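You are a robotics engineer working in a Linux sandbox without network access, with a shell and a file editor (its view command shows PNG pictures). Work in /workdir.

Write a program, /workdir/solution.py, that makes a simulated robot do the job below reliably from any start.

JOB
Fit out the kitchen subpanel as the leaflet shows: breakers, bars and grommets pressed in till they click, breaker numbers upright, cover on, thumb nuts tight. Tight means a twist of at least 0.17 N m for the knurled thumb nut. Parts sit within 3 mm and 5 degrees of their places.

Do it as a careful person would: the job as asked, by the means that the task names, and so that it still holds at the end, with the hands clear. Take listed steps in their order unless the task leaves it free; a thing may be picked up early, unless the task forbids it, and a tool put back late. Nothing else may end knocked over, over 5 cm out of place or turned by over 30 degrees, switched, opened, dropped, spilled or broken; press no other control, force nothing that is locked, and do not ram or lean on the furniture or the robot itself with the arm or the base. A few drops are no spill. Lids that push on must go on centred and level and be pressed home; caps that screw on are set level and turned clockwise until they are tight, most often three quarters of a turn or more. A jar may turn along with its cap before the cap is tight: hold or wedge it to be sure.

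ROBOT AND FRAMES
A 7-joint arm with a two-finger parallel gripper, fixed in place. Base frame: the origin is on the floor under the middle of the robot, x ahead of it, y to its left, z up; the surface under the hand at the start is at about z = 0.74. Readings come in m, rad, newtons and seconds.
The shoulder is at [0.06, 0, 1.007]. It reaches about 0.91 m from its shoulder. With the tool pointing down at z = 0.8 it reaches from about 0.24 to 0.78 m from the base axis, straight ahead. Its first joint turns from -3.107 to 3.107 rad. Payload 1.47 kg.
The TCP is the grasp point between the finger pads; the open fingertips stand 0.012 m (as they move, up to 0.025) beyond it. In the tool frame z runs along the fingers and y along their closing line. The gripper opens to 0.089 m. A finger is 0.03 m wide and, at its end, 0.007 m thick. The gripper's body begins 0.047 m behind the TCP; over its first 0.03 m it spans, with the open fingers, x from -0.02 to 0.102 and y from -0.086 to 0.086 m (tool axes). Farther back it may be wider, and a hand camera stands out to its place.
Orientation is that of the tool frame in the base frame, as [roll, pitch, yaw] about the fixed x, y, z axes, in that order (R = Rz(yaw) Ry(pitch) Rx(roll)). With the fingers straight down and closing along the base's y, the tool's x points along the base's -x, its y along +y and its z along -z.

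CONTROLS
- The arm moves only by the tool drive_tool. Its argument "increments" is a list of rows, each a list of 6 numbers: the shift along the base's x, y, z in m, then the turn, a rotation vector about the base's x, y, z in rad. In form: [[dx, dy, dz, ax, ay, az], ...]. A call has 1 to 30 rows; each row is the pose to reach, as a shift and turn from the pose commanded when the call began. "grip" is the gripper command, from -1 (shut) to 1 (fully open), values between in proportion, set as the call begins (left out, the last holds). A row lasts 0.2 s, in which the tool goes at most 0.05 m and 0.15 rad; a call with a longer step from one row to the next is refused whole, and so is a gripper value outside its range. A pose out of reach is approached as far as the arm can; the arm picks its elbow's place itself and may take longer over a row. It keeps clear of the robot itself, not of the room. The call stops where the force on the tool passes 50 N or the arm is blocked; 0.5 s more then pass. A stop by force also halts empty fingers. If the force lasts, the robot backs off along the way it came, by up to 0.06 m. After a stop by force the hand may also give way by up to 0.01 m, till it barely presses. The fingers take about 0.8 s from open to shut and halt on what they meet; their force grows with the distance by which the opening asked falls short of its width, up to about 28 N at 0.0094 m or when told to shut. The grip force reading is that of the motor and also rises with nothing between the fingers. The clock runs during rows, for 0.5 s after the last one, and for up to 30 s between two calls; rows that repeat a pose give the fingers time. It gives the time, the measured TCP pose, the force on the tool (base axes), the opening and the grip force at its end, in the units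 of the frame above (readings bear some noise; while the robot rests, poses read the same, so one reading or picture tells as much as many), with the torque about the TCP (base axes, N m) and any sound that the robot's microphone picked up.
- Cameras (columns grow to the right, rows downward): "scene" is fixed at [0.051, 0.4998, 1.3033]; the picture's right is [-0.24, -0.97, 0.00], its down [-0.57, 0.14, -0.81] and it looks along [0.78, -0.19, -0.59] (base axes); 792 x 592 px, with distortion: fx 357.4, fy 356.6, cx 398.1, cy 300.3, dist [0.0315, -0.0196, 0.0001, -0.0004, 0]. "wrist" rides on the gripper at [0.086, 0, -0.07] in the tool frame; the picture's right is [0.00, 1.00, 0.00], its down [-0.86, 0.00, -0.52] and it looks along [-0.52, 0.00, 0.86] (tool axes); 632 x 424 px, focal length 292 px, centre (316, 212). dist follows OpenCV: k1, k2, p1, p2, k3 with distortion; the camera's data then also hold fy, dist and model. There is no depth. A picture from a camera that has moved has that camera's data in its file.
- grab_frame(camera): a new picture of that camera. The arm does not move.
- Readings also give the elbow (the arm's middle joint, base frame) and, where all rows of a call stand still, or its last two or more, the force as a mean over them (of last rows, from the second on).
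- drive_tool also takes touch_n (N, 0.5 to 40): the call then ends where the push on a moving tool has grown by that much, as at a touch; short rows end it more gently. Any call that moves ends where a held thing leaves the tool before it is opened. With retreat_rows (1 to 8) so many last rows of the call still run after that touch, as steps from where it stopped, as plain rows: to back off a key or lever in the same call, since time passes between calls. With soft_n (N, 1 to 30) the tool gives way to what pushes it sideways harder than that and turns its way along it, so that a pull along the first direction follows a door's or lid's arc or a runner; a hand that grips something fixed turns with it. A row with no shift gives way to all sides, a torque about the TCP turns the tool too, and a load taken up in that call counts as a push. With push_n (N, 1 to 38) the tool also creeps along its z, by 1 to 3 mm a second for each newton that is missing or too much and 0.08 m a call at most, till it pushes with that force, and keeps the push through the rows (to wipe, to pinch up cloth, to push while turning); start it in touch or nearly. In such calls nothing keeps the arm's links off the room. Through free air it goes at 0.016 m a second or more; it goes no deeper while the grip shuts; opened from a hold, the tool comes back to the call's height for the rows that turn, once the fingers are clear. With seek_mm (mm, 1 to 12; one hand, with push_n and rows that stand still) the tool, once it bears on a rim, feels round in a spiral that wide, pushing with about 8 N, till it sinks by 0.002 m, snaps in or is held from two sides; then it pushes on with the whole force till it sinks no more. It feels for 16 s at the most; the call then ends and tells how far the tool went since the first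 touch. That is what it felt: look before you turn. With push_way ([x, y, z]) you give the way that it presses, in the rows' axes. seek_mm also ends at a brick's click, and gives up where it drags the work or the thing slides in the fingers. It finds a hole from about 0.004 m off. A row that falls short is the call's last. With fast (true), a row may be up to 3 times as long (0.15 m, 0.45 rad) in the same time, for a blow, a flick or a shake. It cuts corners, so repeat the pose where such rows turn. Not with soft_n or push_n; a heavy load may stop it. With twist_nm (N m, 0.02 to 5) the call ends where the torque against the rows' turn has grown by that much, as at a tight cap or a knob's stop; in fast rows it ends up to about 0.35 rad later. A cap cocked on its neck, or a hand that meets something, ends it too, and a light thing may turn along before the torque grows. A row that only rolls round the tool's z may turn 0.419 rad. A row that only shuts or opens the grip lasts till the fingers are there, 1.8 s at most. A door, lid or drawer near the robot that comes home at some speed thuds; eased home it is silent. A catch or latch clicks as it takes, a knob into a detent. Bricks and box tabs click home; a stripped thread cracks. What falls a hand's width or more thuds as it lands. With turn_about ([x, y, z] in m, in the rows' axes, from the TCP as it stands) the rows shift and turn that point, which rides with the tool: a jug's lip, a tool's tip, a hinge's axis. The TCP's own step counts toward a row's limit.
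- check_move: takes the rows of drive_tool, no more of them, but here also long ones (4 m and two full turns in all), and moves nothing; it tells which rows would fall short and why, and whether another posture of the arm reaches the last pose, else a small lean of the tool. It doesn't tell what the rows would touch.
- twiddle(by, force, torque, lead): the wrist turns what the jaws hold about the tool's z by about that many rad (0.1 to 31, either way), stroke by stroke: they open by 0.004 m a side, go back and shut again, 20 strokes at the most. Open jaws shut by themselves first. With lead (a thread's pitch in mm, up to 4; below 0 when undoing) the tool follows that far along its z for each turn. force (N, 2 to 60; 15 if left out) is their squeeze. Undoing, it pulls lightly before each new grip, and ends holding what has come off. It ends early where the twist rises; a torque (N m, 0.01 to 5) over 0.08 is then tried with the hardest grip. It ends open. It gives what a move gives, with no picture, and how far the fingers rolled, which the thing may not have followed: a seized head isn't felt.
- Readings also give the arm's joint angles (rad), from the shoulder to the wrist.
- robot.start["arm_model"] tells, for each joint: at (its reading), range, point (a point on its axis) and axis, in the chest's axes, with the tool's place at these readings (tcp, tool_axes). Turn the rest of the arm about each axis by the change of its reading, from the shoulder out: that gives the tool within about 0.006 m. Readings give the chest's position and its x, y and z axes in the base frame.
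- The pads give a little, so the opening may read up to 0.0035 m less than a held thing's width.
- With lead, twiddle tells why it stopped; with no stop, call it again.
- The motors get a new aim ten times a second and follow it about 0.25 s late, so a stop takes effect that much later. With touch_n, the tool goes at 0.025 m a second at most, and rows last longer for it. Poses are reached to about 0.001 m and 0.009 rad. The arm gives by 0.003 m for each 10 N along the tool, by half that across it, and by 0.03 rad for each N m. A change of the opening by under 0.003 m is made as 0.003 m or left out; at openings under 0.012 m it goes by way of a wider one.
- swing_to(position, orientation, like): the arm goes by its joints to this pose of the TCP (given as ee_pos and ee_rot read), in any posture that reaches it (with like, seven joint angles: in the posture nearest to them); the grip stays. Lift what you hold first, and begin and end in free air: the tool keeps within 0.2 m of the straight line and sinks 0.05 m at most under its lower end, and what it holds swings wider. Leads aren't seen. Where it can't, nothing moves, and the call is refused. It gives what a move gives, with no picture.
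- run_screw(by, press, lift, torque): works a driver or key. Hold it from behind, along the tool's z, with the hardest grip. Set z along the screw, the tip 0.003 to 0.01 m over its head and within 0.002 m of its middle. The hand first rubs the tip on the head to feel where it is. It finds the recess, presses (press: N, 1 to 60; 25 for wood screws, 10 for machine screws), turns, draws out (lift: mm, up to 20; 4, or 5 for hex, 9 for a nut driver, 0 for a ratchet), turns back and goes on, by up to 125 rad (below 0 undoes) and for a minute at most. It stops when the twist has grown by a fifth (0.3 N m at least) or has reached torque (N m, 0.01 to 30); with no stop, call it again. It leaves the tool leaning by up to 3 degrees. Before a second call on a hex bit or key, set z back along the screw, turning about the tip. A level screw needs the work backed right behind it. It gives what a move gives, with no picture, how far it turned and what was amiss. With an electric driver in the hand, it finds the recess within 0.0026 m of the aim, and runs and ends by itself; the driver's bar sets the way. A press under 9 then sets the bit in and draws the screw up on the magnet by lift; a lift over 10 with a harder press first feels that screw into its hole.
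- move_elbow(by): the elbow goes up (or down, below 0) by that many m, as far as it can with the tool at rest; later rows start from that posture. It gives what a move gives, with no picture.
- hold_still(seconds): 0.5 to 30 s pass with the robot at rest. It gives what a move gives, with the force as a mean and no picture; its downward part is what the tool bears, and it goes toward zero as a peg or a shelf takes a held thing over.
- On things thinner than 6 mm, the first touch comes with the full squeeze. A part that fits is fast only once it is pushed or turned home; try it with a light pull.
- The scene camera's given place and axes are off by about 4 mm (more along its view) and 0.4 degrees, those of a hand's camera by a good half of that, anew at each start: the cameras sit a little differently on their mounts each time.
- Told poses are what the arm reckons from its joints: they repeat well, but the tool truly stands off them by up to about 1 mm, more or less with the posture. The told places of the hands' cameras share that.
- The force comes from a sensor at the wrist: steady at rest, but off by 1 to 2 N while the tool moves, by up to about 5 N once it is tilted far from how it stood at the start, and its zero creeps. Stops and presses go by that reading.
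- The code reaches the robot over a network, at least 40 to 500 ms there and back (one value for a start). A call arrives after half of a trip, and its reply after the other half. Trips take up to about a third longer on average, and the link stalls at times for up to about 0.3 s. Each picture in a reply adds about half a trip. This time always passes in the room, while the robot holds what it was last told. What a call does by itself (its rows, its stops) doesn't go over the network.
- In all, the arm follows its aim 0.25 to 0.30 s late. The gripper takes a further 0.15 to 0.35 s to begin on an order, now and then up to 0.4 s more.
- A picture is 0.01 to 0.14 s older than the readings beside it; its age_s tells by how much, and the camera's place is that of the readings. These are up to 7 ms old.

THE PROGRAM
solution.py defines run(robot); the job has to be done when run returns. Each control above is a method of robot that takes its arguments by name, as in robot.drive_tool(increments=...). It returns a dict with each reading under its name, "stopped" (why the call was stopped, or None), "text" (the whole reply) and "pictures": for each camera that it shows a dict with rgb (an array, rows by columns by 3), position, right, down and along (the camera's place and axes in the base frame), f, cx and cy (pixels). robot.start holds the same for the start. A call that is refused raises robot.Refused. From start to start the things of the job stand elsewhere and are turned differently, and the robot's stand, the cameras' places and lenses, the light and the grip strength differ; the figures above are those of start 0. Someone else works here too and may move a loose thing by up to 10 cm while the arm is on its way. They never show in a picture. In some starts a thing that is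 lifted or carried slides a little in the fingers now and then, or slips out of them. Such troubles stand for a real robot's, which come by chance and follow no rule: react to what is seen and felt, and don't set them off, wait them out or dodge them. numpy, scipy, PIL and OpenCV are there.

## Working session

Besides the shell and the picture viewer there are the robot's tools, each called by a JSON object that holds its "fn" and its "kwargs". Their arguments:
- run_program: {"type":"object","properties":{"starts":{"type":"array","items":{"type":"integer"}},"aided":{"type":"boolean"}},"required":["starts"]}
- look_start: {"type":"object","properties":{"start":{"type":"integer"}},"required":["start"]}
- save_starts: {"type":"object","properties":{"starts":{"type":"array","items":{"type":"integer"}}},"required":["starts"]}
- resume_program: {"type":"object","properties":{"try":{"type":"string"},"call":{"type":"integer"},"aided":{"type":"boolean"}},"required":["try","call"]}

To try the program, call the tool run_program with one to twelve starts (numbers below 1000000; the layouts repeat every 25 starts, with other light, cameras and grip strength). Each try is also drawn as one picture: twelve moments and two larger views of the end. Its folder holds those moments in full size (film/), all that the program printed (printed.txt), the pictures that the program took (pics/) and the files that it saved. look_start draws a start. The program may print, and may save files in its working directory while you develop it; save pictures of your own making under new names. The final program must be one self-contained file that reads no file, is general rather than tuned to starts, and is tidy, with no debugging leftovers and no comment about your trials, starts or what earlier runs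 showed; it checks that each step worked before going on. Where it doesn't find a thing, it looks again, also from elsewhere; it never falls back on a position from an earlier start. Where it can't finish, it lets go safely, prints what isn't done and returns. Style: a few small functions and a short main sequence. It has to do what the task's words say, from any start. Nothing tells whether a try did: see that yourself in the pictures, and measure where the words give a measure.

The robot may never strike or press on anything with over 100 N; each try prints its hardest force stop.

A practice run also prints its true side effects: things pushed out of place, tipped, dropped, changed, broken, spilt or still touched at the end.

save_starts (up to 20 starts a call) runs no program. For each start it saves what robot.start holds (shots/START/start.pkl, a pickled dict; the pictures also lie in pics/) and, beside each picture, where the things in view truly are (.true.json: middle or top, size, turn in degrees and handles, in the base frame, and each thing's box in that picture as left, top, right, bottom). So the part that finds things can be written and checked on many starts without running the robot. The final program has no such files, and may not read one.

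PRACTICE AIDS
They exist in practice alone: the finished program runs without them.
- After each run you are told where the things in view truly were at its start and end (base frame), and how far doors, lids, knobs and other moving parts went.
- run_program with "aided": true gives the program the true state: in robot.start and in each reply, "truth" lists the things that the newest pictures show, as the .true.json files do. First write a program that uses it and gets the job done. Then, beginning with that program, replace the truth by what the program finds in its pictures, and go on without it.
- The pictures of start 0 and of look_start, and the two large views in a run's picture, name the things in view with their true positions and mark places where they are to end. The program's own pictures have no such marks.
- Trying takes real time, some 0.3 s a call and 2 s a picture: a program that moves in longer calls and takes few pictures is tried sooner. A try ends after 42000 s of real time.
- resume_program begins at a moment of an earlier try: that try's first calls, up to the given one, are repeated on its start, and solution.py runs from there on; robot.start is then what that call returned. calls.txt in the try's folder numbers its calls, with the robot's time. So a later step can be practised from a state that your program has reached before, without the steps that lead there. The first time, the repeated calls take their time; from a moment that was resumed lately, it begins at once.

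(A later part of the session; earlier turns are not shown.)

```bash
cd /workdir && cat p3_arm.py p4_bench.py
```

```text
# ---------------------------------------------------------------- moving

MAST = np.array([-0.115, 0.157])  # the upright on the robot's own stand, which the arm keeps away from


def clearance(shape, frames, others):
    """The gap, up to 30 mm, between each of the others and the shape at each of the frames."""
    gaps = np.full((len(others), len(frames)), 30 * MM)
    for row, (other, frame) in zip(gaps, others):
        local = inverse(frame) @ frames
        apart = apply(local, shape.centres)[:, :, None] - other.centres
        outside = norm(np.maximum(np.abs(apart) - other.halves, 0))
        n, a, b = np.nonzero(outside < norm(shape.halves)[:, None] + 30 * MM)
        own = np.swapaxes(local[n, :3, :3], 1, 2)
        crossed = np.cross(own[:, :, None], np.eye(3) + 1e-6).reshape(-1, 9, 3)
        axes = np.hstack([own, own * 0 + np.eye(3), crossed / norm(crossed)[..., None]])
        gap = (np.abs(axes @ apart[n, a, b, :, None]) - np.abs(axes) @ other.halves[b, :, None]
               - np.abs(axes @ local[n, :3, :3]) @ shape.halves[a, :, None])
        np.minimum.at(row, n, gap.max((1, 2)))
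    return gaps


class Arm:
    """The robot's kinematics and controls. `tool`, `joints`, `opening` and `holding` are its newest
    readings, `aim` is the pose commanded and `sounds` what it has heard."""

    def __init__(self, robot):
        self.robot, self.sounds, model = robot, "", robot.start["arm_model"]
        self.note(robot.start)
        self.zero, self.home, self.aim = np.array(model["at"]), self.tool, self.tool
        self.random = np.random.default_rng(0)
        self.limits = np.array(model["range"]) + [0.2, -0.2]
        self.limits[0] = -1.8, 1.8
        self.points = np.add(model["point"], robot.start["chest position"])
        self.axes = model["axis"] / norm(model["axis"])[:, None]
        self.twists = np.zeros((7, 4, 4))
        self.twists[:, :3, :3] = np.cross(np.eye(3), self.axes[:, None])
        self.twists[:, :3, 3] = np.cross(self.points, self.axes)

    def note(self, reply):
        self.tool = pose(reply["ee_pos"], Rotation.from_euler("xyz", reply["ee_rot"]).as_matrix())
        self.joints, self.opening = np.array(reply["joint angles"]), reply["width"]
        self.holding = self.opening > 5 * MM and reply["finger_force"] > 8
        self.sounds += "".join(line for line in reply["text"].splitlines() if line.startswith("heard"))
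        return reply

    def call(self, control, **arguments):
        try:
            return self.note(getattr(self.robot, control)(**arguments))
        except self.robot.Refused as refusal:
            raise Refusal(f"{control} was refused: {refusal}") from None

    def chain(self, joints):
        """Tool poses, and the joints' places and axes, for rows of joint angles."""
        turns = (joints - self.zero)[..., None, None]
        links = np.eye(4) + np.sin(turns) * self.twists + (1 - np.cos(turns)) * (self.twists @ self.twists)
        for j in range(1, 7):
            links[:, j] = links[:, j - 1] @ links[:, j]
        axes = (links[..., :3, :3] @ self.axes[..., None])[..., 0]
        return links[:, 6] @ self.home, apply(links, self.points[:, None])[:, :, 0], axes

    def solve(self, goals, joints=None):
        """Joint angles, with the elbow up, for tool poses, and which of the poses they reach."""
        if joints is None:
            azimuth = np.arctan2(*(goals[:, :3, 3] - self.points[0]).T[1::-1])
            roll = (azimuth - np.arctan2(-goals[:, 0, 1], goals[:, 1, 1])) % (2 * np.pi) - np.pi
            joints = np.c_[azimuth, np.tile([0.1, 0, 1.4, 0, 1.3], (len(goals), 1)), roll]
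        for step in range(40):
            tools, points, axes = self.chain(joints)
            turns = Rotation.from_matrix(goals[:, :3, :3] @ np.swapaxes(tools[:, :3, :3], 1, 2)).as_rotvec()
            errors = np.c_[goals[:, :3, 3] - tools[:, :3, 3], 0.3 * turns]
            rates = np.dstack([np.cross(axes, tools[:, None, :3, 3] - points), 0.3 * axes])
            pull = -0.3 * joints * (np.arange(7) == 2) * (step < 30)
            wanted = np.linalg.solve(np.swapaxes(rates, 1, 2) @ rates + 4e-4 * np.eye(6),
                                     (errors - (pull[:, None] @ rates)[:, 0])[..., None])
            change = pull + (rates @ wanted)[..., 0]
            change /= np.maximum(np.abs(change).max(1, keepdims=True) / 0.3, 1)
            joints = np.clip(joints + change, *self.limits.T)
        unbent = (joints[:, 3] < 0.35) | (joints[:, 5] < 0.2)
        return joints, (norm(errors) < 0.3 * MM) & ~unbent & (self.mast_gap(joints) > 0)

    def mast_gap(self, joints):
        points = self.chain(joints)[1]
        line = np.concatenate([np.linspace(points[:, j], points[:, j + 1], 8) for j in (1, 2, 3)])
        return norm(line[..., :2] - MAST).min(0) - 0.12

    def gaps(self, joints, carried, others):
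        """Clearance of the forearm and of the (shape, pose in the tool's frame) pairs it carries."""
        tools, points, _ = self.chain(joints)
        links = np.tile(np.eye(4), (4, len(joints), 1, 1))
        links[..., :3, 3] = np.linspace(points[:, 5], points[:, 3], 4)
        forearm = clearance(LINK, links.reshape(-1, 4, 4), others).reshape(len(others), 4, -1).min(1)
        return np.min([forearm] + [clearance(shape, tools @ seat, others) for shape, seat in carried], 0)

    def route(self, goal, carried, others, least=0.0):
        """Joint angles by way of which the arm reaches the goal and keeps clear, with at least so wide a detour."""
        def gaps(joints):
            return np.vstack([self.gaps(joints, carried, others), self.mast_gap(joints) + 20 * MM])

        ends = np.array([self.joints, goal])
        needed = np.minimum(20 * MM, gaps(ends).min(1, keepdims=True) - 3 * MM)
        for spread in [spread for spread in (0, 0.05, 0.1, 0.15, 0.2, 0.3, 0.4, 0.5, 0.6) if spread >= least]:
            count = 25 if spread else 1
            detours = self.random.normal(size=(count, 1, 7)) * [0.4, 0.7, 0, 1, 0.5, 1, 0.5] - 0.7 * np.eye(7)[1]
            shares = np.sort(self.random.uniform(0, 1, (count, 2, 1)), 1) * bool(spread)
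            vias = np.clip(self.joints + shares * (goal - self.joints) + spread * detours, *self.limits.T)
            paths = np.hstack([np.tile(ends[0], (count, 1, 1)), vias, np.tile(ends[1], (count, 1, 1))])
            along = np.linspace(paths[:, :-1], paths[:, 1:], 16 if spread else 40, axis=2)
            clear = (gaps(along.reshape(-1, 7)) >= needed).all(0).reshape(count, -1).all(1)
            if clear.any():
                lengths = np.abs(np.diff(paths, axis=1)).max(2).sum(1)
                return paths[np.argmin(lengths + 99 * ~clear), 1 if spread else 3:]
        raise Trouble("there is no clear way for the arm")

    def swing(self, joints):
        """Goes straight through joint space, in pieces that are short enough to be followed; with a load, so short
        that it gathers little speed and is not thrown if it slips. Gives the reason if it is stopped."""
        loaded, track = self.holding, self.chain(np.linspace(self.joints, joints, 20))[0][:, :3, 3]
        pieces = max(np.abs(joints - self.joints)[:6].max() / 1.3, loaded * norm(np.diff(track, axis=0)).sum() / 0.09)
        vias = np.linspace(self.joints, joints, int(pieces) + 2)[1:]
        for via, tool in zip(vias, self.chain(vias)[0]):
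            euler = Rotation.from_matrix(tool[:3, :3]).as_euler("xyz")
            reply = self.call("swing_to", position=tool[:3, 3].tolist(), orientation=euler.tolist(), like=via.tolist())
            self.aim = self.tool if reply["stopped"] else tool
            if reply["stopped"] or (loaded and not self.holding):
                return reply["stopped"] or "the load is gone"

    def follow(self, path, **options):
        """Drives through the poses, one in each row, and keeps track of the aim."""
        rows = np.array([offset(self.aim, goal) for goal in [self.aim, *path]])
        reply = self.call("drive_tool", increments=rows[1:].tolist(), **options)
        if "measured" in (reply["stopped"] or ""):
            self.aim = self.tool
        elif reply["stopped"] or norm(offset(self.tool, path[-1])[:3]) > 15 * MM:
            line = np.linspace(rows[:-1], rows[1:], 100).reshape(-1, 6)
            reached = line[norm((line - offset(self.aim, self.tool)) * np.repeat([1, 0.02], 3)).argmin()]
            self.aim = moved(self.aim, reached[:3], reached[3:])
        else:
            self.aim = path[-1]
        return reply

    def lower(self, goal, force, slowly=0.0, pace=2 * MM, up=Z, **options):
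        """Lines up over the goal and goes down to it, the last stretch at so much a row, or to a touch.
        Gives the height that is left."""
        height = max((self.aim[2, 3] - goal[2, 3]) / up[2], MM)
        over, near = moved(goal, height * up), moved(goal, min(slowly, height) * up)
        path = steps(self.aim, over) + steps(over, near) + steps(near, goal, max(pace, min(slowly, height) / 22))
        self.follow(path, touch_n=force, **options)
        return (self.tool[2, 3] - goal[2, 3]) / up[2]

    def rise(self, height, **options):
        """Goes straight up, and gives the reason if it is stopped."""
        return self.follow(steps(self.aim, moved(self.aim, height * Z), 0.025), **options)["stopped"]

    def jaws(self, opening):
        self.follow([self.aim], grip=grip_value(opening))


def steps(start, goal, pace=0.04):
    """Poses on the straight way from start to goal, at most `pace` apart."""
    change = offset(start, goal)
    count = int(max(norm(change[:3]) / pace, norm(change[3:]) / 0.12)) + 1
    return [moved(start, row[:3], row[3:]) for row in np.linspace(0, change, count + 1)[1:]]


def grip_value(opening):
    return float(np.clip(2 * opening / WIDEST - 1, -1, 1))


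# ---------------------------------------------------------------- knowing where things are

CAMERA = pose((0.086, 0, -0.07), Rotation.from_euler("zy", (np.pi / 2, -0.545)).as_matrix())
SURVEY = ((-0.28, -0.05), (-0.33, 0.2), (0.28, -0.05), (0.33, 0.2))
FAINT, SEEN, SURE = 0.4, 0.5, 0.66


def pointing_down(heading, tilt):
    """Tool axes with the camera facing the heading; a tilt of 0.545 makes it look straight down."""
    return pose(turn=Z * heading) @ pose(turn=Y * (np.pi + tilt))


class Bench:
    """The arm, what is known of the things round it, and the part in its hand."""

    def __init__(self, robot):
        self.robot, self.arm, self.parts = robot, Arm(robot), parts_in_order()
        self.panel = self.leaflet = self.tint = self.held = self.grip = self.record = None
        self.mount, self.shunned = np.eye(4), []

    def things(self, but=None, lost=False):
        """(shape, pose) of all that has been seen, and if asked of what has been lost since."""
        known = [(PANEL, self.panel), (RAILS, self.panel), (LEAFLET, self.leaflet)]
        known += [(part.shape, part.frame) for part in self.parts
                  if part not in (but, self.held) and (lost or not part.lost)]
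        return [(shape, frame) for shape, frame in known if frame is not None]

    def obstacles(self, but=None):
        zones = [NEIGHBOURS] + [BEHIND_PANEL] * (self.leaflet is None)
        return self.things(but, lost=True) + [(zone, self.panel) for zone in zones]

    def loose_parts(self):
        return [part for part in self.parts if not part.fitted]

    def carried(self):
        """(shape, pose in the tool's frame) of the hand and of what it holds."""
        load = [(self.held.shape, inverse(self.grip))] if self.held else []
        return [(hand_shape(self.arm.opening), np.eye(4))] + load

    def check_hold(self):
        if self.held and not self.arm.holding:
            self.held.lost, self.held = True, None
            raise Trouble("it slipped out of the fingers")

    def travel(self, joints):
        for least in (0, 0.1, 0.2):
            with contextlib.suppress(Refusal):
                for via in self.arm.route(joints, self.carried(), self.obstacles() + [(LOW_LAYER, self.panel)], least):
                    stopped = self.arm.swing(via)
                    self.check_hold()
                    if stopped:
                        raise Trouble(f"the arm was stopped: {stopped}")
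                return
        raise Trouble("the arm does not get there")

    def on_table(self, x, y, z=0.0):
        return apply(self.panel, np.array([[x, y, z]]))[0]

    def under(self, point):
        return np.r_[point[:2], self.panel[2, 3]]

    def snap(self):
        picture = self.robot.grab_frame(camera="wrist")["pictures"]["wrist"]
        return View(picture, self.mount, (hand_shape(self.arm.opening), self.arm.tool), self.tint)

    def look(self, point, distance, tilt=0.545, heading=None):
        """A picture of the point, from as near to the wanted side as the arm gets."""
        front = np.arctan2(self.panel[1, 0], self.panel[0, 0])
        options = grid(np.arange(16) * np.pi / 8, [-0.25, 0, 0.25, 0.545, 0.8, 1.05], distance * np.array([1, 1.25]))
        tools = np.array([pointing_down(front + yaw, lean) for yaw, lean, _ in options])
        cameras = tools @ CAMERA
        tools[:, :3, 3] = point - options[:, 2:] * cameras[:, :3, 2] - cameras[:, :3, 3]
        joints, good = self.arm.solve(tools)
        good &= self.arm.gaps(joints, self.carried(), self.obstacles() + [(LOW_LAYER, self.panel)]).min(0) > 18 * MM
        cost = np.abs(joints - self.arm.joints).max(1) + 5 * np.abs(options[:, 1] - tilt) + 4 * options[:, 2] / distance
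        if heading is not None:
            cost += 10 * np.abs(np.sin((options[:, 0] - heading) / 2))
        for goal in joints[good][np.argsort(cost[good])][:16:4]:
            with contextlib.suppress(Trouble):
                self.travel(goal)
                break
        return self.snap()

    def find_panel(self):
        """Finds the panel from afar, makes sure of it from above and gives that view."""
        views = [View(picture, self.mount) for picture in self.robot.start["pictures"].values()]
        guesses = [glimpse_panel(view) for view in views]
        for azimuth in (0, 0.8, -0.8, 0):
            guesses.sort(key=lambda item: item[0])
            self.panel = guesses.pop()[1]
            view = self.look(self.on_table(0, 0.02), 0.37, heading=-np.pi / 2)
            frames = [moved(self.panel, turn=Z * yaw) for yaw in np.radians(np.arange(-9, 10, 3))]
            score, panel = best_of(confirm([view], PANEL, frame, (), sliding(5 * MM, 0.03))
                                   for _, frame in match(view, PANEL, frames, 0.06, ())[:3])
            if score > SEEN:
                self.panel, self.tint = panel, tones(view.rgb)[1][1:]
                return view
            other = self.look(np.array([0.5 * np.cos(azimuth), 0.5 * np.sin(azimuth), TABLE]), 0.45)
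            guesses += [glimpse_panel(view), glimpse_panel(other)]
        raise Trouble("the panel was not found")

    def find_leaflet(self, view):
        """Finds the leaflet in the view, or else in others. Failing that, all the room it may take stays barred."""
        places = (self.on_table(x, y) for x, y in ((0.05, 0.02), (-0.05, 0.02), (0, 0.05)))
        for view in itertools.chain([view], (self.look(place, 0.37, heading=-np.pi / 2) for place in places)):
            score, frame = recognise_leaflet(view, self.panel, self.things())
            if score > 2.5:
                self.leaflet = frame
                return

    def get_bearings(self):
        """Finds the panel, the leaflet and the parts, and how the camera sits on the hand."""
        self.arm.jaws(0)
        views = [self.find_panel()]
        self.find_leaflet(views[0])
        views += [self.look(self.on_table(0, 0, 0.03), 0.22, 0, heading) for heading in (np.pi, 0)]
        views += [self.look(self.on_table(*place), 0.37) for place in SURVEY]
        self.panel, self.mount = calibrate(views, self.panel)
        for view in views:
            view.mount(self.mount)
        self.take_stock(views)
        self.record_panel()

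    def record_panel(self):
        """Keeps a view of the panel as it is now, by which to tell later what has fallen onto it."""
        self.arm.jaws(0)
        view = self.look(self.on_table(0.03, -0.07), 0.35, heading=-np.pi / 2)
        self.record = self.arm.joints, view

    def compare_panel(self):
        self.travel(self.record[0])
        view = self.snap()
        view.compare(self.record[1], self.panel[2, 3] + 30 * MM)
        return view

    def take_stock(self, views):
        """Follows the loose parts that the views show, and searches them for those that are lost."""
        for part in [part for part in self.loose_parts() if not part.lost and not part.astray]:
            others, corners = self.things(part), apply(part.frame, part.shape.corners[0]) + 2 * MM * Z
            score, frame = best_of(confirm([view], part.shape, part.frame, others)
                                   for view in views if view.shown(corners, others).all())
            if frame is not None:
                part.frame, part.lost = frame, score < SEEN
        scores = {}
        for part in sorted(self.loose_parts(), key=lambda part: (part.shape.key in (GREY, PALE), -part.shape.size)):
            if part.lost:
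                scores[part] = self.search(part, views)
        return scores

    def seeds(self, part, views):
        """(place, view) of the patches that may be the part, among what no other thing or kit accounts for."""
        found = [(strength, place, view) for view in views
                 for strength, place in blobs(view, part.shape, self.panel, self.things(part))
                 if clearance(NUT, pose(place)[None], [(NEIGHBOURS, self.panel)]).min() > 0]
        return [seed[1:] for seed in sorted(found, key=lambda seed: -seed[0])]

    def level(self, part, point):
        """The place under the point on which the part normally lies."""
        return self.under(point) + 12 * MM * Z * (part.shape is COVER)

    def search(self, part, views):
        """Looks in the views for the part, lying flat on the bench. Gives its score."""
        score, frame, tried = 0, None, []
        for place, view in self.seeds(part, views):
            if score < SURE and len(tried) < 10 and sum(norm(place - other) < 0.025 for other in tried) < 3:
                tried.append(place)
                found = recognise(view, part.shape, self.level(part, place), 0.4 * part.shape.size, self.things(part))
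                score, frame = best_of([(score, frame), found])
        if score > SEEN:
            part.frame, part.lost, part.astray = frame, False, False
        return score

    def look_round(self, shape, frame):
        """Close views of the shape at the frame, from two opposite sides."""
        middle, heading = apply(frame, shape.middle[None])[0], self.arm.random.uniform(0, np.pi)
        return [self.look(middle, 0.14 + 0.6 * shape.size, 0.25, heading + turn) for turn in (0, -np.pi)]

    def search_astray(self, part, view, least):
        """Looks in the view for the part, lying anyhow on or against other things, and makes sure from two sides."""
        shape, others = part.shape, self.things(part)
        solids = others + [(BENCH_TOP, self.panel)]
        batches = [guesses_aslant(view, shape, solids)] if shape is COVER else [
            guesses_astray(view, shape, place, others, solids) for place, _ in self.seeds(part, [view])[:2]]
        found = [(*recognise_astray([view], shape, guesses, others, solids), guesses) for guesses in batches]
        score, frame, guesses = best_of(found + [(0, None, [])])
        if score > FAINT:
            guesses = [frame] + [part.frame] * (not part.lost) + guesses
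            score, frame = recognise_astray([view] + self.look_round(shape, frame), shape, guesses, others, solids)
        if score > least:
            self.found_at(part, frame)

    def search_seat(self, part):
        """Whether the lost part has fallen into its own place. A nut rests where the thread begins."""
        seat = self.panel @ part.seat @ pose((7 if part.shape is NUT else 1) * MM * Z)
        freedom = np.diag([0.7 * MM, 0.7 * MM, 1.5 * MM, 0.01, 0.01, 0.01])
        edges, frame = fit(self.look_round(part.shape, seat), part.shape, seat, freedom, self.things(part))
        if edges > 0.47:
            part.frame, part.lost, part.astray = frame, False, False
        return not part.lost

    def found_at(self, part, frame):
        """Notes the part's pose, made exactly flat if it lies about flat on the bench."""
        shape = part.shape
        if shape is NUT:
            frame = frame @ pose(turn=Z * np.arctan2(frame[2, 1], frame[2, 0]))
        levelling = np.cross(frame[:3, :3] @ upward(frame)[0], Z)
        flat = moved(frame @ pose(shape.middle), turn=levelling) @ pose(-shape.middle)
        flat[2, 3] += self.level(part, flat[:3, 3])[2] - apply(flat, shape.corners)[..., 2].min()
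        part.astray = np.abs(apply(flat - frame, shape.corners)[..., 2]).max() > 4 * MM
        part.frame, part.lost = frame if part.astray else flat, False

    def find(self, part, least):
        """Looks in the part's own place (unless it has just been tried there), near by, at the panel, and then
        all over the bench, from ever other sides. A part that lies astray must score at least so much."""
        near = [self.under(self.arm.tool[:3, 3])] + ([part.middle] if part.frame is not None else [])
        self.arm.jaws(0)
        part.lodged = part.lost and not part.lodged and part.shape is not COVER and self.search_seat(part)
        if part.lodged:
            return
        for place in near[:1] + [None] + near[1:] + [self.on_table(*place) for place in ((0, 0), *SURVEY)]:
            if place is None:
                self.search_astray(part, self.compare_panel(), FAINT)
            else:
                view = self.look(place, 0.33, heading=self.arm.random.uniform(-np.pi, np.pi))
                if self.take_stock([view]).get(part, 1) < SURE:
                    self.search_astray(part, view, least)
            if not part.lost:
                return
        raise Trouble("it was not found")
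```

```bash
cd /workdir && sed -n 60,150p p2_vision.py
```

```text
    maps[..., PALE] = maps[..., GREY] * ramp(-light, 0.85, 0.45)
    maps[..., WOOD] = plain - maps[..., GREY]
    return 2 * maps - 1


class View:
    """A picture, with the blocks of the hand left out of it."""

    def __init__(self, picture, mount, hand=None, tint=None):
        self.rgb = picture["rgb"].astype(np.float32)
        axes = np.column_stack([picture[k] for k in ("right", "down", "along")])
        self.told = pose(picture["position"], Rotation.from_matrix(axes).as_matrix())
        self.focal, self.centre = picture["f"], np.array([picture["cx"], picture["cy"]]) - 0.5
        self.mount(mount)
        self.free = np.ones(self.rgb.shape[:2], np.float32)
        if hand:
            for corners in hand[0].corners[:8]:
                outline = cv2.convexHull(self.project(apply(hand[1], corners)).astype(np.int32))
                cv2.fillConvexPoly(self.free, outline, 0)
            self.free = cv2.erode(self.free, np.ones((7, 7)))
        self.maps, self.compared = colour_maps(self.rgb, tint) * self.free[..., None], False

    def compare(self, earlier, height):
        """Counts as background, like the wood, all that an earlier view from the same place showed too."""
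        rows, columns = self.free.shape
        points = self.onto(self.eye + self.rays(grid(range(rows), range(columns))[:, ::-1]), height)
        pixels = earlier.project(points).reshape(rows, columns, 2)
        now, then = (np.log(cv2.GaussianBlur(rgb, (0, 0), 0.8) + 25) for rgb in (self.rgb, sample(earlier.rgb, pixels)))
        then += np.median(now - then, (0, 1))
        change = np.maximum(now - cv2.dilate(then, np.ones((3, 3))), cv2.erode(then, np.ones((3, 3))) - now).max(2)
        new = 2 * ramp(cv2.dilate(cv2.medianBlur(change, 3), np.ones((3, 3))), 0.08, 0.24) - 1
        background = np.maximum(self.maps[..., WOOD], -new)
        self.maps = np.minimum(self.maps, 0.5 + 0.5 * new[..., None])
        self.maps[..., WOOD] = background
        self.maps *= (self.free * sample(earlier.free, pixels))[..., None]
        self.compared = True

    def mount(self, correction):
        self.camera = self.told @ correction
        self.eye = self.camera[:3, 3]

    def project(self, points):
        local = (points - self.eye) @ self.camera[:3, :3]
        pixels = local[..., :2] / np.maximum(local[..., 2:], 0.005) * self.focal + self.centre
        return np.clip(pixels, -3000, 3000)

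    def rays(self, pixels):
        return np.c_[(pixels - self.centre) / self.focal, np.ones(len(pixels))] @ self.camera[:3, :3].T

    def onto(self, points, height):
        """Where the lines of sight through the points meet a level plane."""
        rays = points - self.eye
        return self.eye + rays * (height - self.eye[2]) / np.minimum(rays[..., 2:], -0.01)

    def depths(self, points, others):
        """Multiples of the lines of sight to the points at which those first meet one of the others."""
        rays, result = points - self.eye, np.full(len(points), FAR)
        for shape, frame in others:
            aside = norm(np.cross(rays, apply(frame, shape.middle[None]) - self.eye)) / norm(rays)
            near = np.flatnonzero(aside < shape.size / 2)
            result[near] = np.minimum(result[near], cast(shape, frame, self.eye, rays[near])[0])
        return result

    def shown(self, points, others):
        """Which of the points are in the picture and not hidden."""
        free = map_coordinates(self.free, self.project(points).T[::-1], order=0) > 0
        return free & (self.depths(points, others) > 0.99)

    def colours(self, points, others):
        """The colour maps at a grid of points; zero where those are hidden, or the wood behind them is."""
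        pixels = self.project(points)
        maps = np.dstack([sample(self.maps[..., :4], pixels), sample(self.maps[..., 4:], pixels)])
        depths = self.depths(points.reshape(-1, 3), others).reshape(points.shape[:2])
        maps[..., WOOD] *= (depths == FAR) | self.compared
        return maps * (depths > 0.99)[..., None]


def sample(image, pixels):
    return cv2.remap(image, np.float32(pixels), None, cv2.INTER_LINEAR)


def stencil(view, shape, frame, centre, cells, step):
    """Weights of the colours that the thing, with bare wood round it, would show from above.
    A shiny face is grey if it looks up, and else mirrors whatever is near."""
    axis = (np.arange(cells) - cells // 2) * step
    depth, faces = cast(shape, frame, view.eye, centre + grid(axis, axis, [0]) - view.eye)
    lit = (faces // 3 == SHINY) & (np.abs(frame[2, faces % 3]) > 0.7)
    labels = np.where(depth < FAR, np.where(lit, GREY, faces // 3), 255).reshape(cells, cells)
    near = cv2.dilate(np.uint8(labels < 255), np.ones((5, 5))) > 0
    weights = np.float32(labels[..., None] == np.arange(8))
    weights[..., WOOD] += near & (labels == 255)
```

```bash
cd /workdir && cat p5_plan.py
```

```text
# ---------------------------------------------------------------- choosing grips and places

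HOVER, SLACK = 0.08, 13 * MM
FRONT_EDGE = -0.19  # the bench's, along the panel's y
LEANS = np.radians([0, 15, -15, 30, -30, 42, -42, 53, -53, 63, -63])
TURNING_LEANS = np.radians([27, 35, 45, 55, 63])
# How far the fingertips may be beside the middle of a block, and beyond it.
HOLDS = np.array([(0, 10), (7, 10), (-7, 10), (0, 2), (12, 2), (-12, 2), (24, 2), (-24, 2)]) * MM


@dataclass
class Move:
    """A grip (the tool's pose in the part's frame), and the joint angles over it and over the goal.
    The hand comes down along `up` (in the part's frame), with the fingers `slack` wider than needed."""
    part: Part
    up: np.ndarray
    grip: np.ndarray
    width: float
    cost: float
    start: np.ndarray
    slack: float = SLACK
    goal: np.ndarray = None
    end: np.ndarray = None
    final: bool = False


def grip_poses(tips, closing, back, width):
    """The tool's poses, with its camera on either side, when `back` points from the tips to the wrist."""
    return [pose(tips + back * reach_of_tips(width), np.column_stack([np.cross(back, y), y, -back]))
            for y in (closing, -closing)]


def headroom(shape, grips, width, up):
    """How far the hand's body stays over the surface that the shape rests on."""
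    return (apply(grips, hand_shape(width).corners[8:].reshape(-1, 3)) @ up).min(1) - (shape.bounds @ up).min()


def grips_on(block, closing, up, target, width, overhang):
    """Grips on a block, with their costs, that lean towards the target or else to either side.
    The fingers may stand out by the overhang on the side that is to be turned down."""
    turning = up @ target == 0
    across = target if turning else np.cross(closing, up)
    for lean, (aside, beyond) in itertools.product(*((TURNING_LEANS, HOLDS[:1]) if turning else (LEANS, HOLDS))):
        back = np.cos(lean) * up + np.sin(lean) * across
        tips = block.mean(0) - beyond * back + aside * across
        for floor, room in ((up, 2.5 * MM), (target, 2.5 * MM - overhang)):
            lowest = tips @ floor - 15 * MM * abs(np.cross(closing, back) @ floor)
            tips = tips + floor * max(0, (block @ floor).min() + room - lowest)
        if turning or abs((tips - block.mean(0)) @ across) < np.ptp(block, axis=0) @ np.abs(across) / 2 - MM:
            for grip in grip_poses(tips, closing, back, width):
                yield grip, 0.0 if turning else abs(lean) + 40 * (abs(aside) + 10 * MM - beyond)


def grips_for(part, up, target):
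    """(width, grips, costs) for taking the part from one axis up to another, or the same one. If it is
    only to be shifted, it may be taken askew. A nut is only held if the pads cover the middle of its wheel."""
    nut = part.shape is NUT
    round_ = nut and up[2] != 0
    skews = np.radians([0] if up @ target == 0 else range(-40, 50, 5) if round_ else [0, 15, -15, 30, -30])
    for (rank, block), axis, skew in itertools.product(enumerate(part.handles), np.eye(3), skews):
        closing, sides = Rotation.from_rotvec(up * skew).apply(axis), block[1] - block[0]
        width = sides @ (axis if round_ else np.abs(closing))
        if axis @ up or axis @ target or width > 0.078 or (not round_ and width < (1 + abs(skew) / 3) * sides @ axis):
            continue
        grips, costs = map(np.array, zip(*grips_on(block, closing, up, target, width, 6 * MM * nut)))
        room = np.minimum(*(headroom(part.shape, grips, width, side) for side in (up, target)))
        costs += 0 if round_ else 60 * part.shape.size * abs(skew)
        if nut:
            fits = apply(inverse(grips), NUT.centres[:1])[:, 0, 2] < reach_of_tips(width) - MM
        else:
            fits = clearance(hand_shape(width + MM), grips, [(part.shape, np.eye(4))])[0] > 0.4 * MM
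        if (keep := fits & (room > 8 * MM)).any():
            yield width, grips[keep], costs[keep] + 0.3 * rank + 0.02 / room[keep]


def pinches(part, block, closing, up):
    """(width, grips, costs) for pinching the block by any edge or corner; the more of it the pads cover, the better."""
    points = grid(*np.linspace(*block, 9).T) - block.mean(0)
    width, grips, costs = np.ptp(points @ closing), [], []
    for lean in np.radians(range(-36, 37, 12)):
        back = Rotation.from_rotvec(closing * lean).apply(up)
        side, heights = np.cross(closing, back), points @ back
        for aside, depth in grid(np.arange(-42, 43, 1.5), [5.5, 8, 12]) * MM:
            beside = np.abs(points @ side - aside)
            if beside.min() < 11 * MM:
                level = heights[beside < 11 * MM].max() - depth
                grips += grip_poses(block.mean(0) + aside * side + level * back, closing, back, width)
                costs += [abs(lean) + 0.03 / depth - np.log(np.mean((beside < 15 * MM) & (heights > level)))] * 2
    grips, costs = np.array(grips), np.array(costs)
    fits = clearance(hand_shape(width + MM), grips, [(part.shape, np.eye(4))])[0] > 0.4 * MM
    return width, grips[fits], costs[fits]


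def next_up(up):
    """The axis to turn upward next, on the way to standing upright."""
    return Y if up[2] < 0 else Z


def onward_grips(part, up):
    """The grips that fit an upright part, or turn any other one."""
    if up[2] > 0:
        grips = np.array(grip_poses(part.tips, Y, Z, part.width))
        return [(part.width, part.shape.twins @ grips[0] if part.shape is NUT else grips, 0)]
    return list(grips_for(part, up, next_up(up)))


def rate(bench, tools, width, others, margin, way=Z, slack=SLACK):
    """For tool poses: their cost (infinite if out of reach or not clear) and the joint angles over them.
    With no width, the fingers stay shut."""
    wider, widest = (min(width + slack, WIDEST), WIDEST) if width else (0, 0)
    raised, gaps = pose(HOVER * way) @ tools, np.full(len(tools), 30 * MM)
    for opening, height in ((wider, 0), (width, 0), (wider, 0.02), (wider, 0.045), (widest, HOVER)):
        if (free := gaps > margin).any():
            here = clearance(hand_shape(opening), pose(height * way) @ tools[free], others)
            gaps[free] = np.minimum(gaps[free], here.min(0))
    costs, joints = np.full(len(tools), np.inf), np.zeros((len(tools), 7))
    free = np.flatnonzero(gaps > margin)
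    if len(free):
        low, reached = bench.arm.solve(tools[free])
        joints[free], also = bench.arm.solve(raised[free], low)
        good = reached & also & (np.abs(joints[free] - low).max(1) < 0.6)
        good &= bench.arm.gaps(low, [], others + [(LOW_LAYER, bench.panel)]).min(0) > 10 * MM
        strain = np.maximum(0.35 - np.minimum(low - bench.arm.limits[:, 0], bench.arm.limits[:, 1] - low), 0).sum(1)
        strain += 3 * np.maximum(0.7 - low[:, 3], 0) + 0.4 * np.abs(low[:, 4])
        strain += sum(1.5 * (np.abs(joints[free] - shunned).max(1) < 0.2) for shunned in bench.shunned)
        costs[free] = np.where(good, strain + 0.012 / (gaps[free] + MM), np.inf)
    return costs, joints


def ease(bench, frames, grips, others, margin):
    """For poses of a part, the cost of the best of the grips on it."""
    costs = np.full(len(frames), np.inf)
    for width, poses, extra in grips if len(frames) else ():
        rates = rate(bench, (frames[:, None] @ poses).reshape(-1, 4, 4), width, others, margin)[0]
        costs = np.minimum(costs, (rates.reshape(len(frames), -1) + extra).min(1))
    return costs


def pickings(bench, part, up, grips, margin, slack=SLACK):
    """The best few ways to take the part by one of the grips."""
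    moves, others = [], bench.obstacles(part)
    if part.astray:
        others.append((BENCH_TOP, moved(bench.panel, (0.5 * MM - margin) * Z)))
    for width, poses, extra in grips:
        costs, joints = rate(bench, part.frame @ poses, width, others, margin, part.frame[:3, :3] @ up, slack)
        costs += extra + 0.15 * np.abs(joints - bench.arm.joints).max(1)
        moves += [Move(part, up, grip, width, cost, start, slack)
                  for grip, cost, start in zip(poses, costs, joints) if cost < np.inf]
    return sorted(moves, key=lambda move: move.cost)[:4]


def exposure(bench, places):
    """How far the places lie in the strip along the bench's front edge, off which a falling part may bounce."""
    return np.maximum(FRONT_EDGE + 0.18 - apply(inverse(bench.panel), places)[:, 1], 0)


def free_spots(bench, others):
    """A few places on the bench that are roomy, within easy reach and away from its edge."""
    xs = np.r_[np.arange(-0.5, -0.43, 0.02), np.arange(-0.3, 0.43, 0.02)]
    places = apply(bench.panel, grid(xs, np.arange(FRONT_EDGE + 0.1, 0.25, 0.02), [0]))
    room = np.full(len(places), 0.1)
    for shape, frame in others:
        apart = np.abs(apply(inverse(frame), places + 10 * MM * Z)[:, None] - shape.centres) - shape.halves
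        room = np.minimum(room, norm(np.maximum(apart, 0)).min(1))
    distance = norm((places - bench.arm.points[0])[:, :2])
    merit, spots = room - 0.45 * np.maximum(np.abs(distance - 0.5) - 0.1, 0) - 0.5 * exposure(bench, places), []
    for _ in range(12):
        spots.append(places[merit.argmax()])
        merit[norm(places - spots[-1]) < 0.06] = -1
    return spots


def find_spot(bench, move, up):
    """Gives the move a goal near by on the bench, with that axis up, from which the part can be taken on."""
    part, others = move.part, bench.obstacles(move.part)
    goals = np.array([part.shape.resting(up, place, yaw) for place in free_spots(bench, others)
                      for yaw in np.arange(12) * np.pi / 6])
    risks = 2.5 * norm(goals[:, :3, 3] - part.middle) + 14 * exposure(bench, goals[:, :3, 3])
    for margin in (8 * MM, 4 * MM):
        costs, joints = rate(bench, goals @ move.grip, move.width, others, margin)
        costs[clearance(part.shape, goals, others).min(0) < 2 * margin] = np.inf
        costs += 0.15 * np.abs(joints - move.start).max(1) + risks
        best = np.argsort(costs)[:min(36, np.isfinite(costs).sum())]
        onward = ease(bench, goals[best], onward_grips(part, up), others, margin)
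        if np.isfinite(onward).any():
            k = best[np.argmin(costs[best] + onward)]
            move.goal, move.end = goals[k], joints[k]
            return move


def find_seat(bench, move):
    """Gives the move its goal in the panel."""
    goals = bench.panel @ move.part.seat @ move.part.shape.twins
    tools = goals @ move.grip
    joints, good = bench.arm.solve(pose(HOVER * Z) @ tools)
    costs = np.abs(joints[:, 6]) + 0.1 * np.abs(joints - move.start).max(1) + 99 * ~good
    if good.any():
        move.goal, move.end, move.final = goals[costs.argmin()], joints[costs.argmin()], True
        return move


def plan_shift(bench, part, margin=2 * MM):
    """A move that puts the part, about as it lies, on a better spot."""
    for up in upward(part.frame):
        for move in pickings(bench, part, up, grips_for(part, up, up), margin):
            if find_spot(bench, move, up):
                return move


def plan_onward(bench, part, margin):
    """A move that turns the part upright, or that takes an upright one into the panel."""
    up = upward(part.frame)[0]
    if part.shape is NUT and up[2] < 0:
        frames = part.frame @ NUT.twins
        part.frame = frames[ease(bench, frames, onward_grips(part, up), bench.obstacles(part), margin).argmin()]
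    for move in pickings(bench, part, up, onward_grips(part, up), margin):
        if find_seat(bench, move) if up[2] > 0 else find_spot(bench, move, next_up(up)):
            return move


def plan_fishing(bench, part, margin):
    """A move that gets a part out of a narrow place, with the fingers hardly open, and lays it on the bench."""
    moves, vertical, slack = [], part.frame[2, :3], 2.5 * MM + 3 * margin
    for block, axis, skew in itertools.product(part.handles, np.eye(3), np.radians([0, 6, -6, 14, -14, 25, -25])):
        up = np.cross(axis, np.cross(vertical, axis))
        if norm(up) > 0.7:
            up /= norm(up)
            width, grips, costs = pinches(part, block, Rotation.from_rotvec(up * skew).apply(axis), up)
            if width + slack < WIDEST and len(grips):
                moves += pickings(bench, part, up, [(width, grips, costs + 5 * abs(skew))], margin, slack)
    for move in sorted(moves, key=lambda move: move.cost)[:6]:
        for up in upward(pose(turn=np.pi * X) @ inverse(move.grip)):
            if find_spot(bench, move, up):
                return move


def plan(bench, part):
    """The part's next move, with as much room round the fingers as can be had. One astray is first laid flat."""
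    if part.astray and len(part.handles):
        planners = (plan_shift, 3), (plan_shift, 1.5), (plan_fishing, 1.5), (plan_shift, 0.5), (plan_fishing, 0.5)
    else:
        planners = ((plan_onward, 6), (plan_onward, 3), (plan_shift, 3), (plan_shift, 1.5), (plan_onward, 1),
                    (plan_shift, 0.5))
    for planner, margin in planners:
        if move := planner(bench, part, margin * MM):
            return move


def plan_in_place(bench, part):
    """A move that takes hold of a lodged part, to fit it where it is."""
    width, grips, _ = onward_grips(part, Z)[0]
    joints, good = bench.arm.solve(pose(HOVER * Z) @ part.frame @ grips)
    k = np.argmin(np.abs(joints[:, 6]) + 99 * ~good)
    return Move(part, Z, grips[k], width, 0, joints[k], goal=bench.panel @ part.seat, end=joints[k], final=True)


def plan_room(bench, part):
    """A move that takes a loose neighbour away from the part."""
    others = [other for other in bench.loose_parts() if other is not part and not other.lost]
    for other in sorted(others, key=lambda other: norm(other.middle - part.middle)):
        if norm(other.middle - part.middle) < 0.12 and (move := plan_shift(bench, other)):
            return move
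    part.lost = True
    raise Trouble("there is no way to take it")


def pushing_poses(part, way):
    """Tool poses in which the shut fingertips stand low behind the part, their costs and their gaps to it."""
    corners = apply(part.frame, part.shape.corners).reshape(-1, 3)
    options = grid(np.arange(4) * np.pi / 2, np.radians([0, 20, 35, 50]), np.arange(8) * np.pi / 4,
                   np.array([10, 22, 34]) * MM, [3 * MM, min(15 * MM, np.ptp(corners[:, 2]) - 3 * MM)])
    rolls, leans, _, gaps, heights = options.T
    tools = np.array([pose(turn=lean * pose(turn=Z * side)[:3, 0]) @ pointing_down(np.arctan2(way[1], way[0]) + roll, 0)
                      for roll, lean, side in options[:, :3]])
    tips = part.middle + (((corners - part.middle) @ way).min() - gaps[:, None]) * way
    tools[:, :3, 3] = tips - reach_of_tips(0) * tools[:, :3, 2]
    tools[:, 2, 3] += corners[:, 2].min() + heights - apply(tools, hand_shape(0).corners.reshape(-1, 3))[..., 2].min(1)
    return tools, leans + np.abs(np.cos(rolls)) / 2 + 80 * heights, gaps - 10 * MM


def plan_push(bench, part):
    """(joint angles, tool pose, stroke) to push a part that cannot be taken to where it can, or None."""
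    others, up = bench.obstacles(part), upward(part.frame)[0]
    strokes = np.array([length * (bench.panel @ pose(turn=Z * angle))[:3, 0]
                        for length, angle in grid([0.03, 0.06, 0.11, 0.18], np.arange(12) * np.pi / 6)])
    slid = np.array([[moved(part.frame, share * stroke + MM * Z) for stroke in strokes]
                     for share in np.linspace(0.15, 1, 7)])
    clear = (clearance(part.shape, slid.reshape(-1, 4, 4), others).min(0).reshape(7, -1) > 0).all(0)
    clear &= apply(inverse(bench.panel), part.middle + strokes)[:, 1] > FRONT_EDGE + 0.06
    grips = [(width, poses[::5], costs[::5]) for width, poses, costs in grips_for(part, up, up)]
    costs = ease(bench, slid[-1, clear], grips, others, 3 * MM) + 30 * norm(strokes[clear])
    for stroke in strokes[clear][np.argsort(costs)][:np.isfinite(costs).sum()]:
        way = stroke / norm(stroke)
        tools, costs, idle = pushing_poses(part, way)
        strokes, ends = stroke + idle[:, None] * way, tools.copy()
        ends[:, :3, 3] += strokes
        start, joints = rate(bench, tools, 0, bench.obstacles(), 2 * MM)
        costs += start + rate(bench, ends, 0, others, 2 * MM)[0]
        if np.isfinite(costs).any():
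            return joints[costs.argmin()], tools[costs.argmin()], strokes[costs.argmin()]
```

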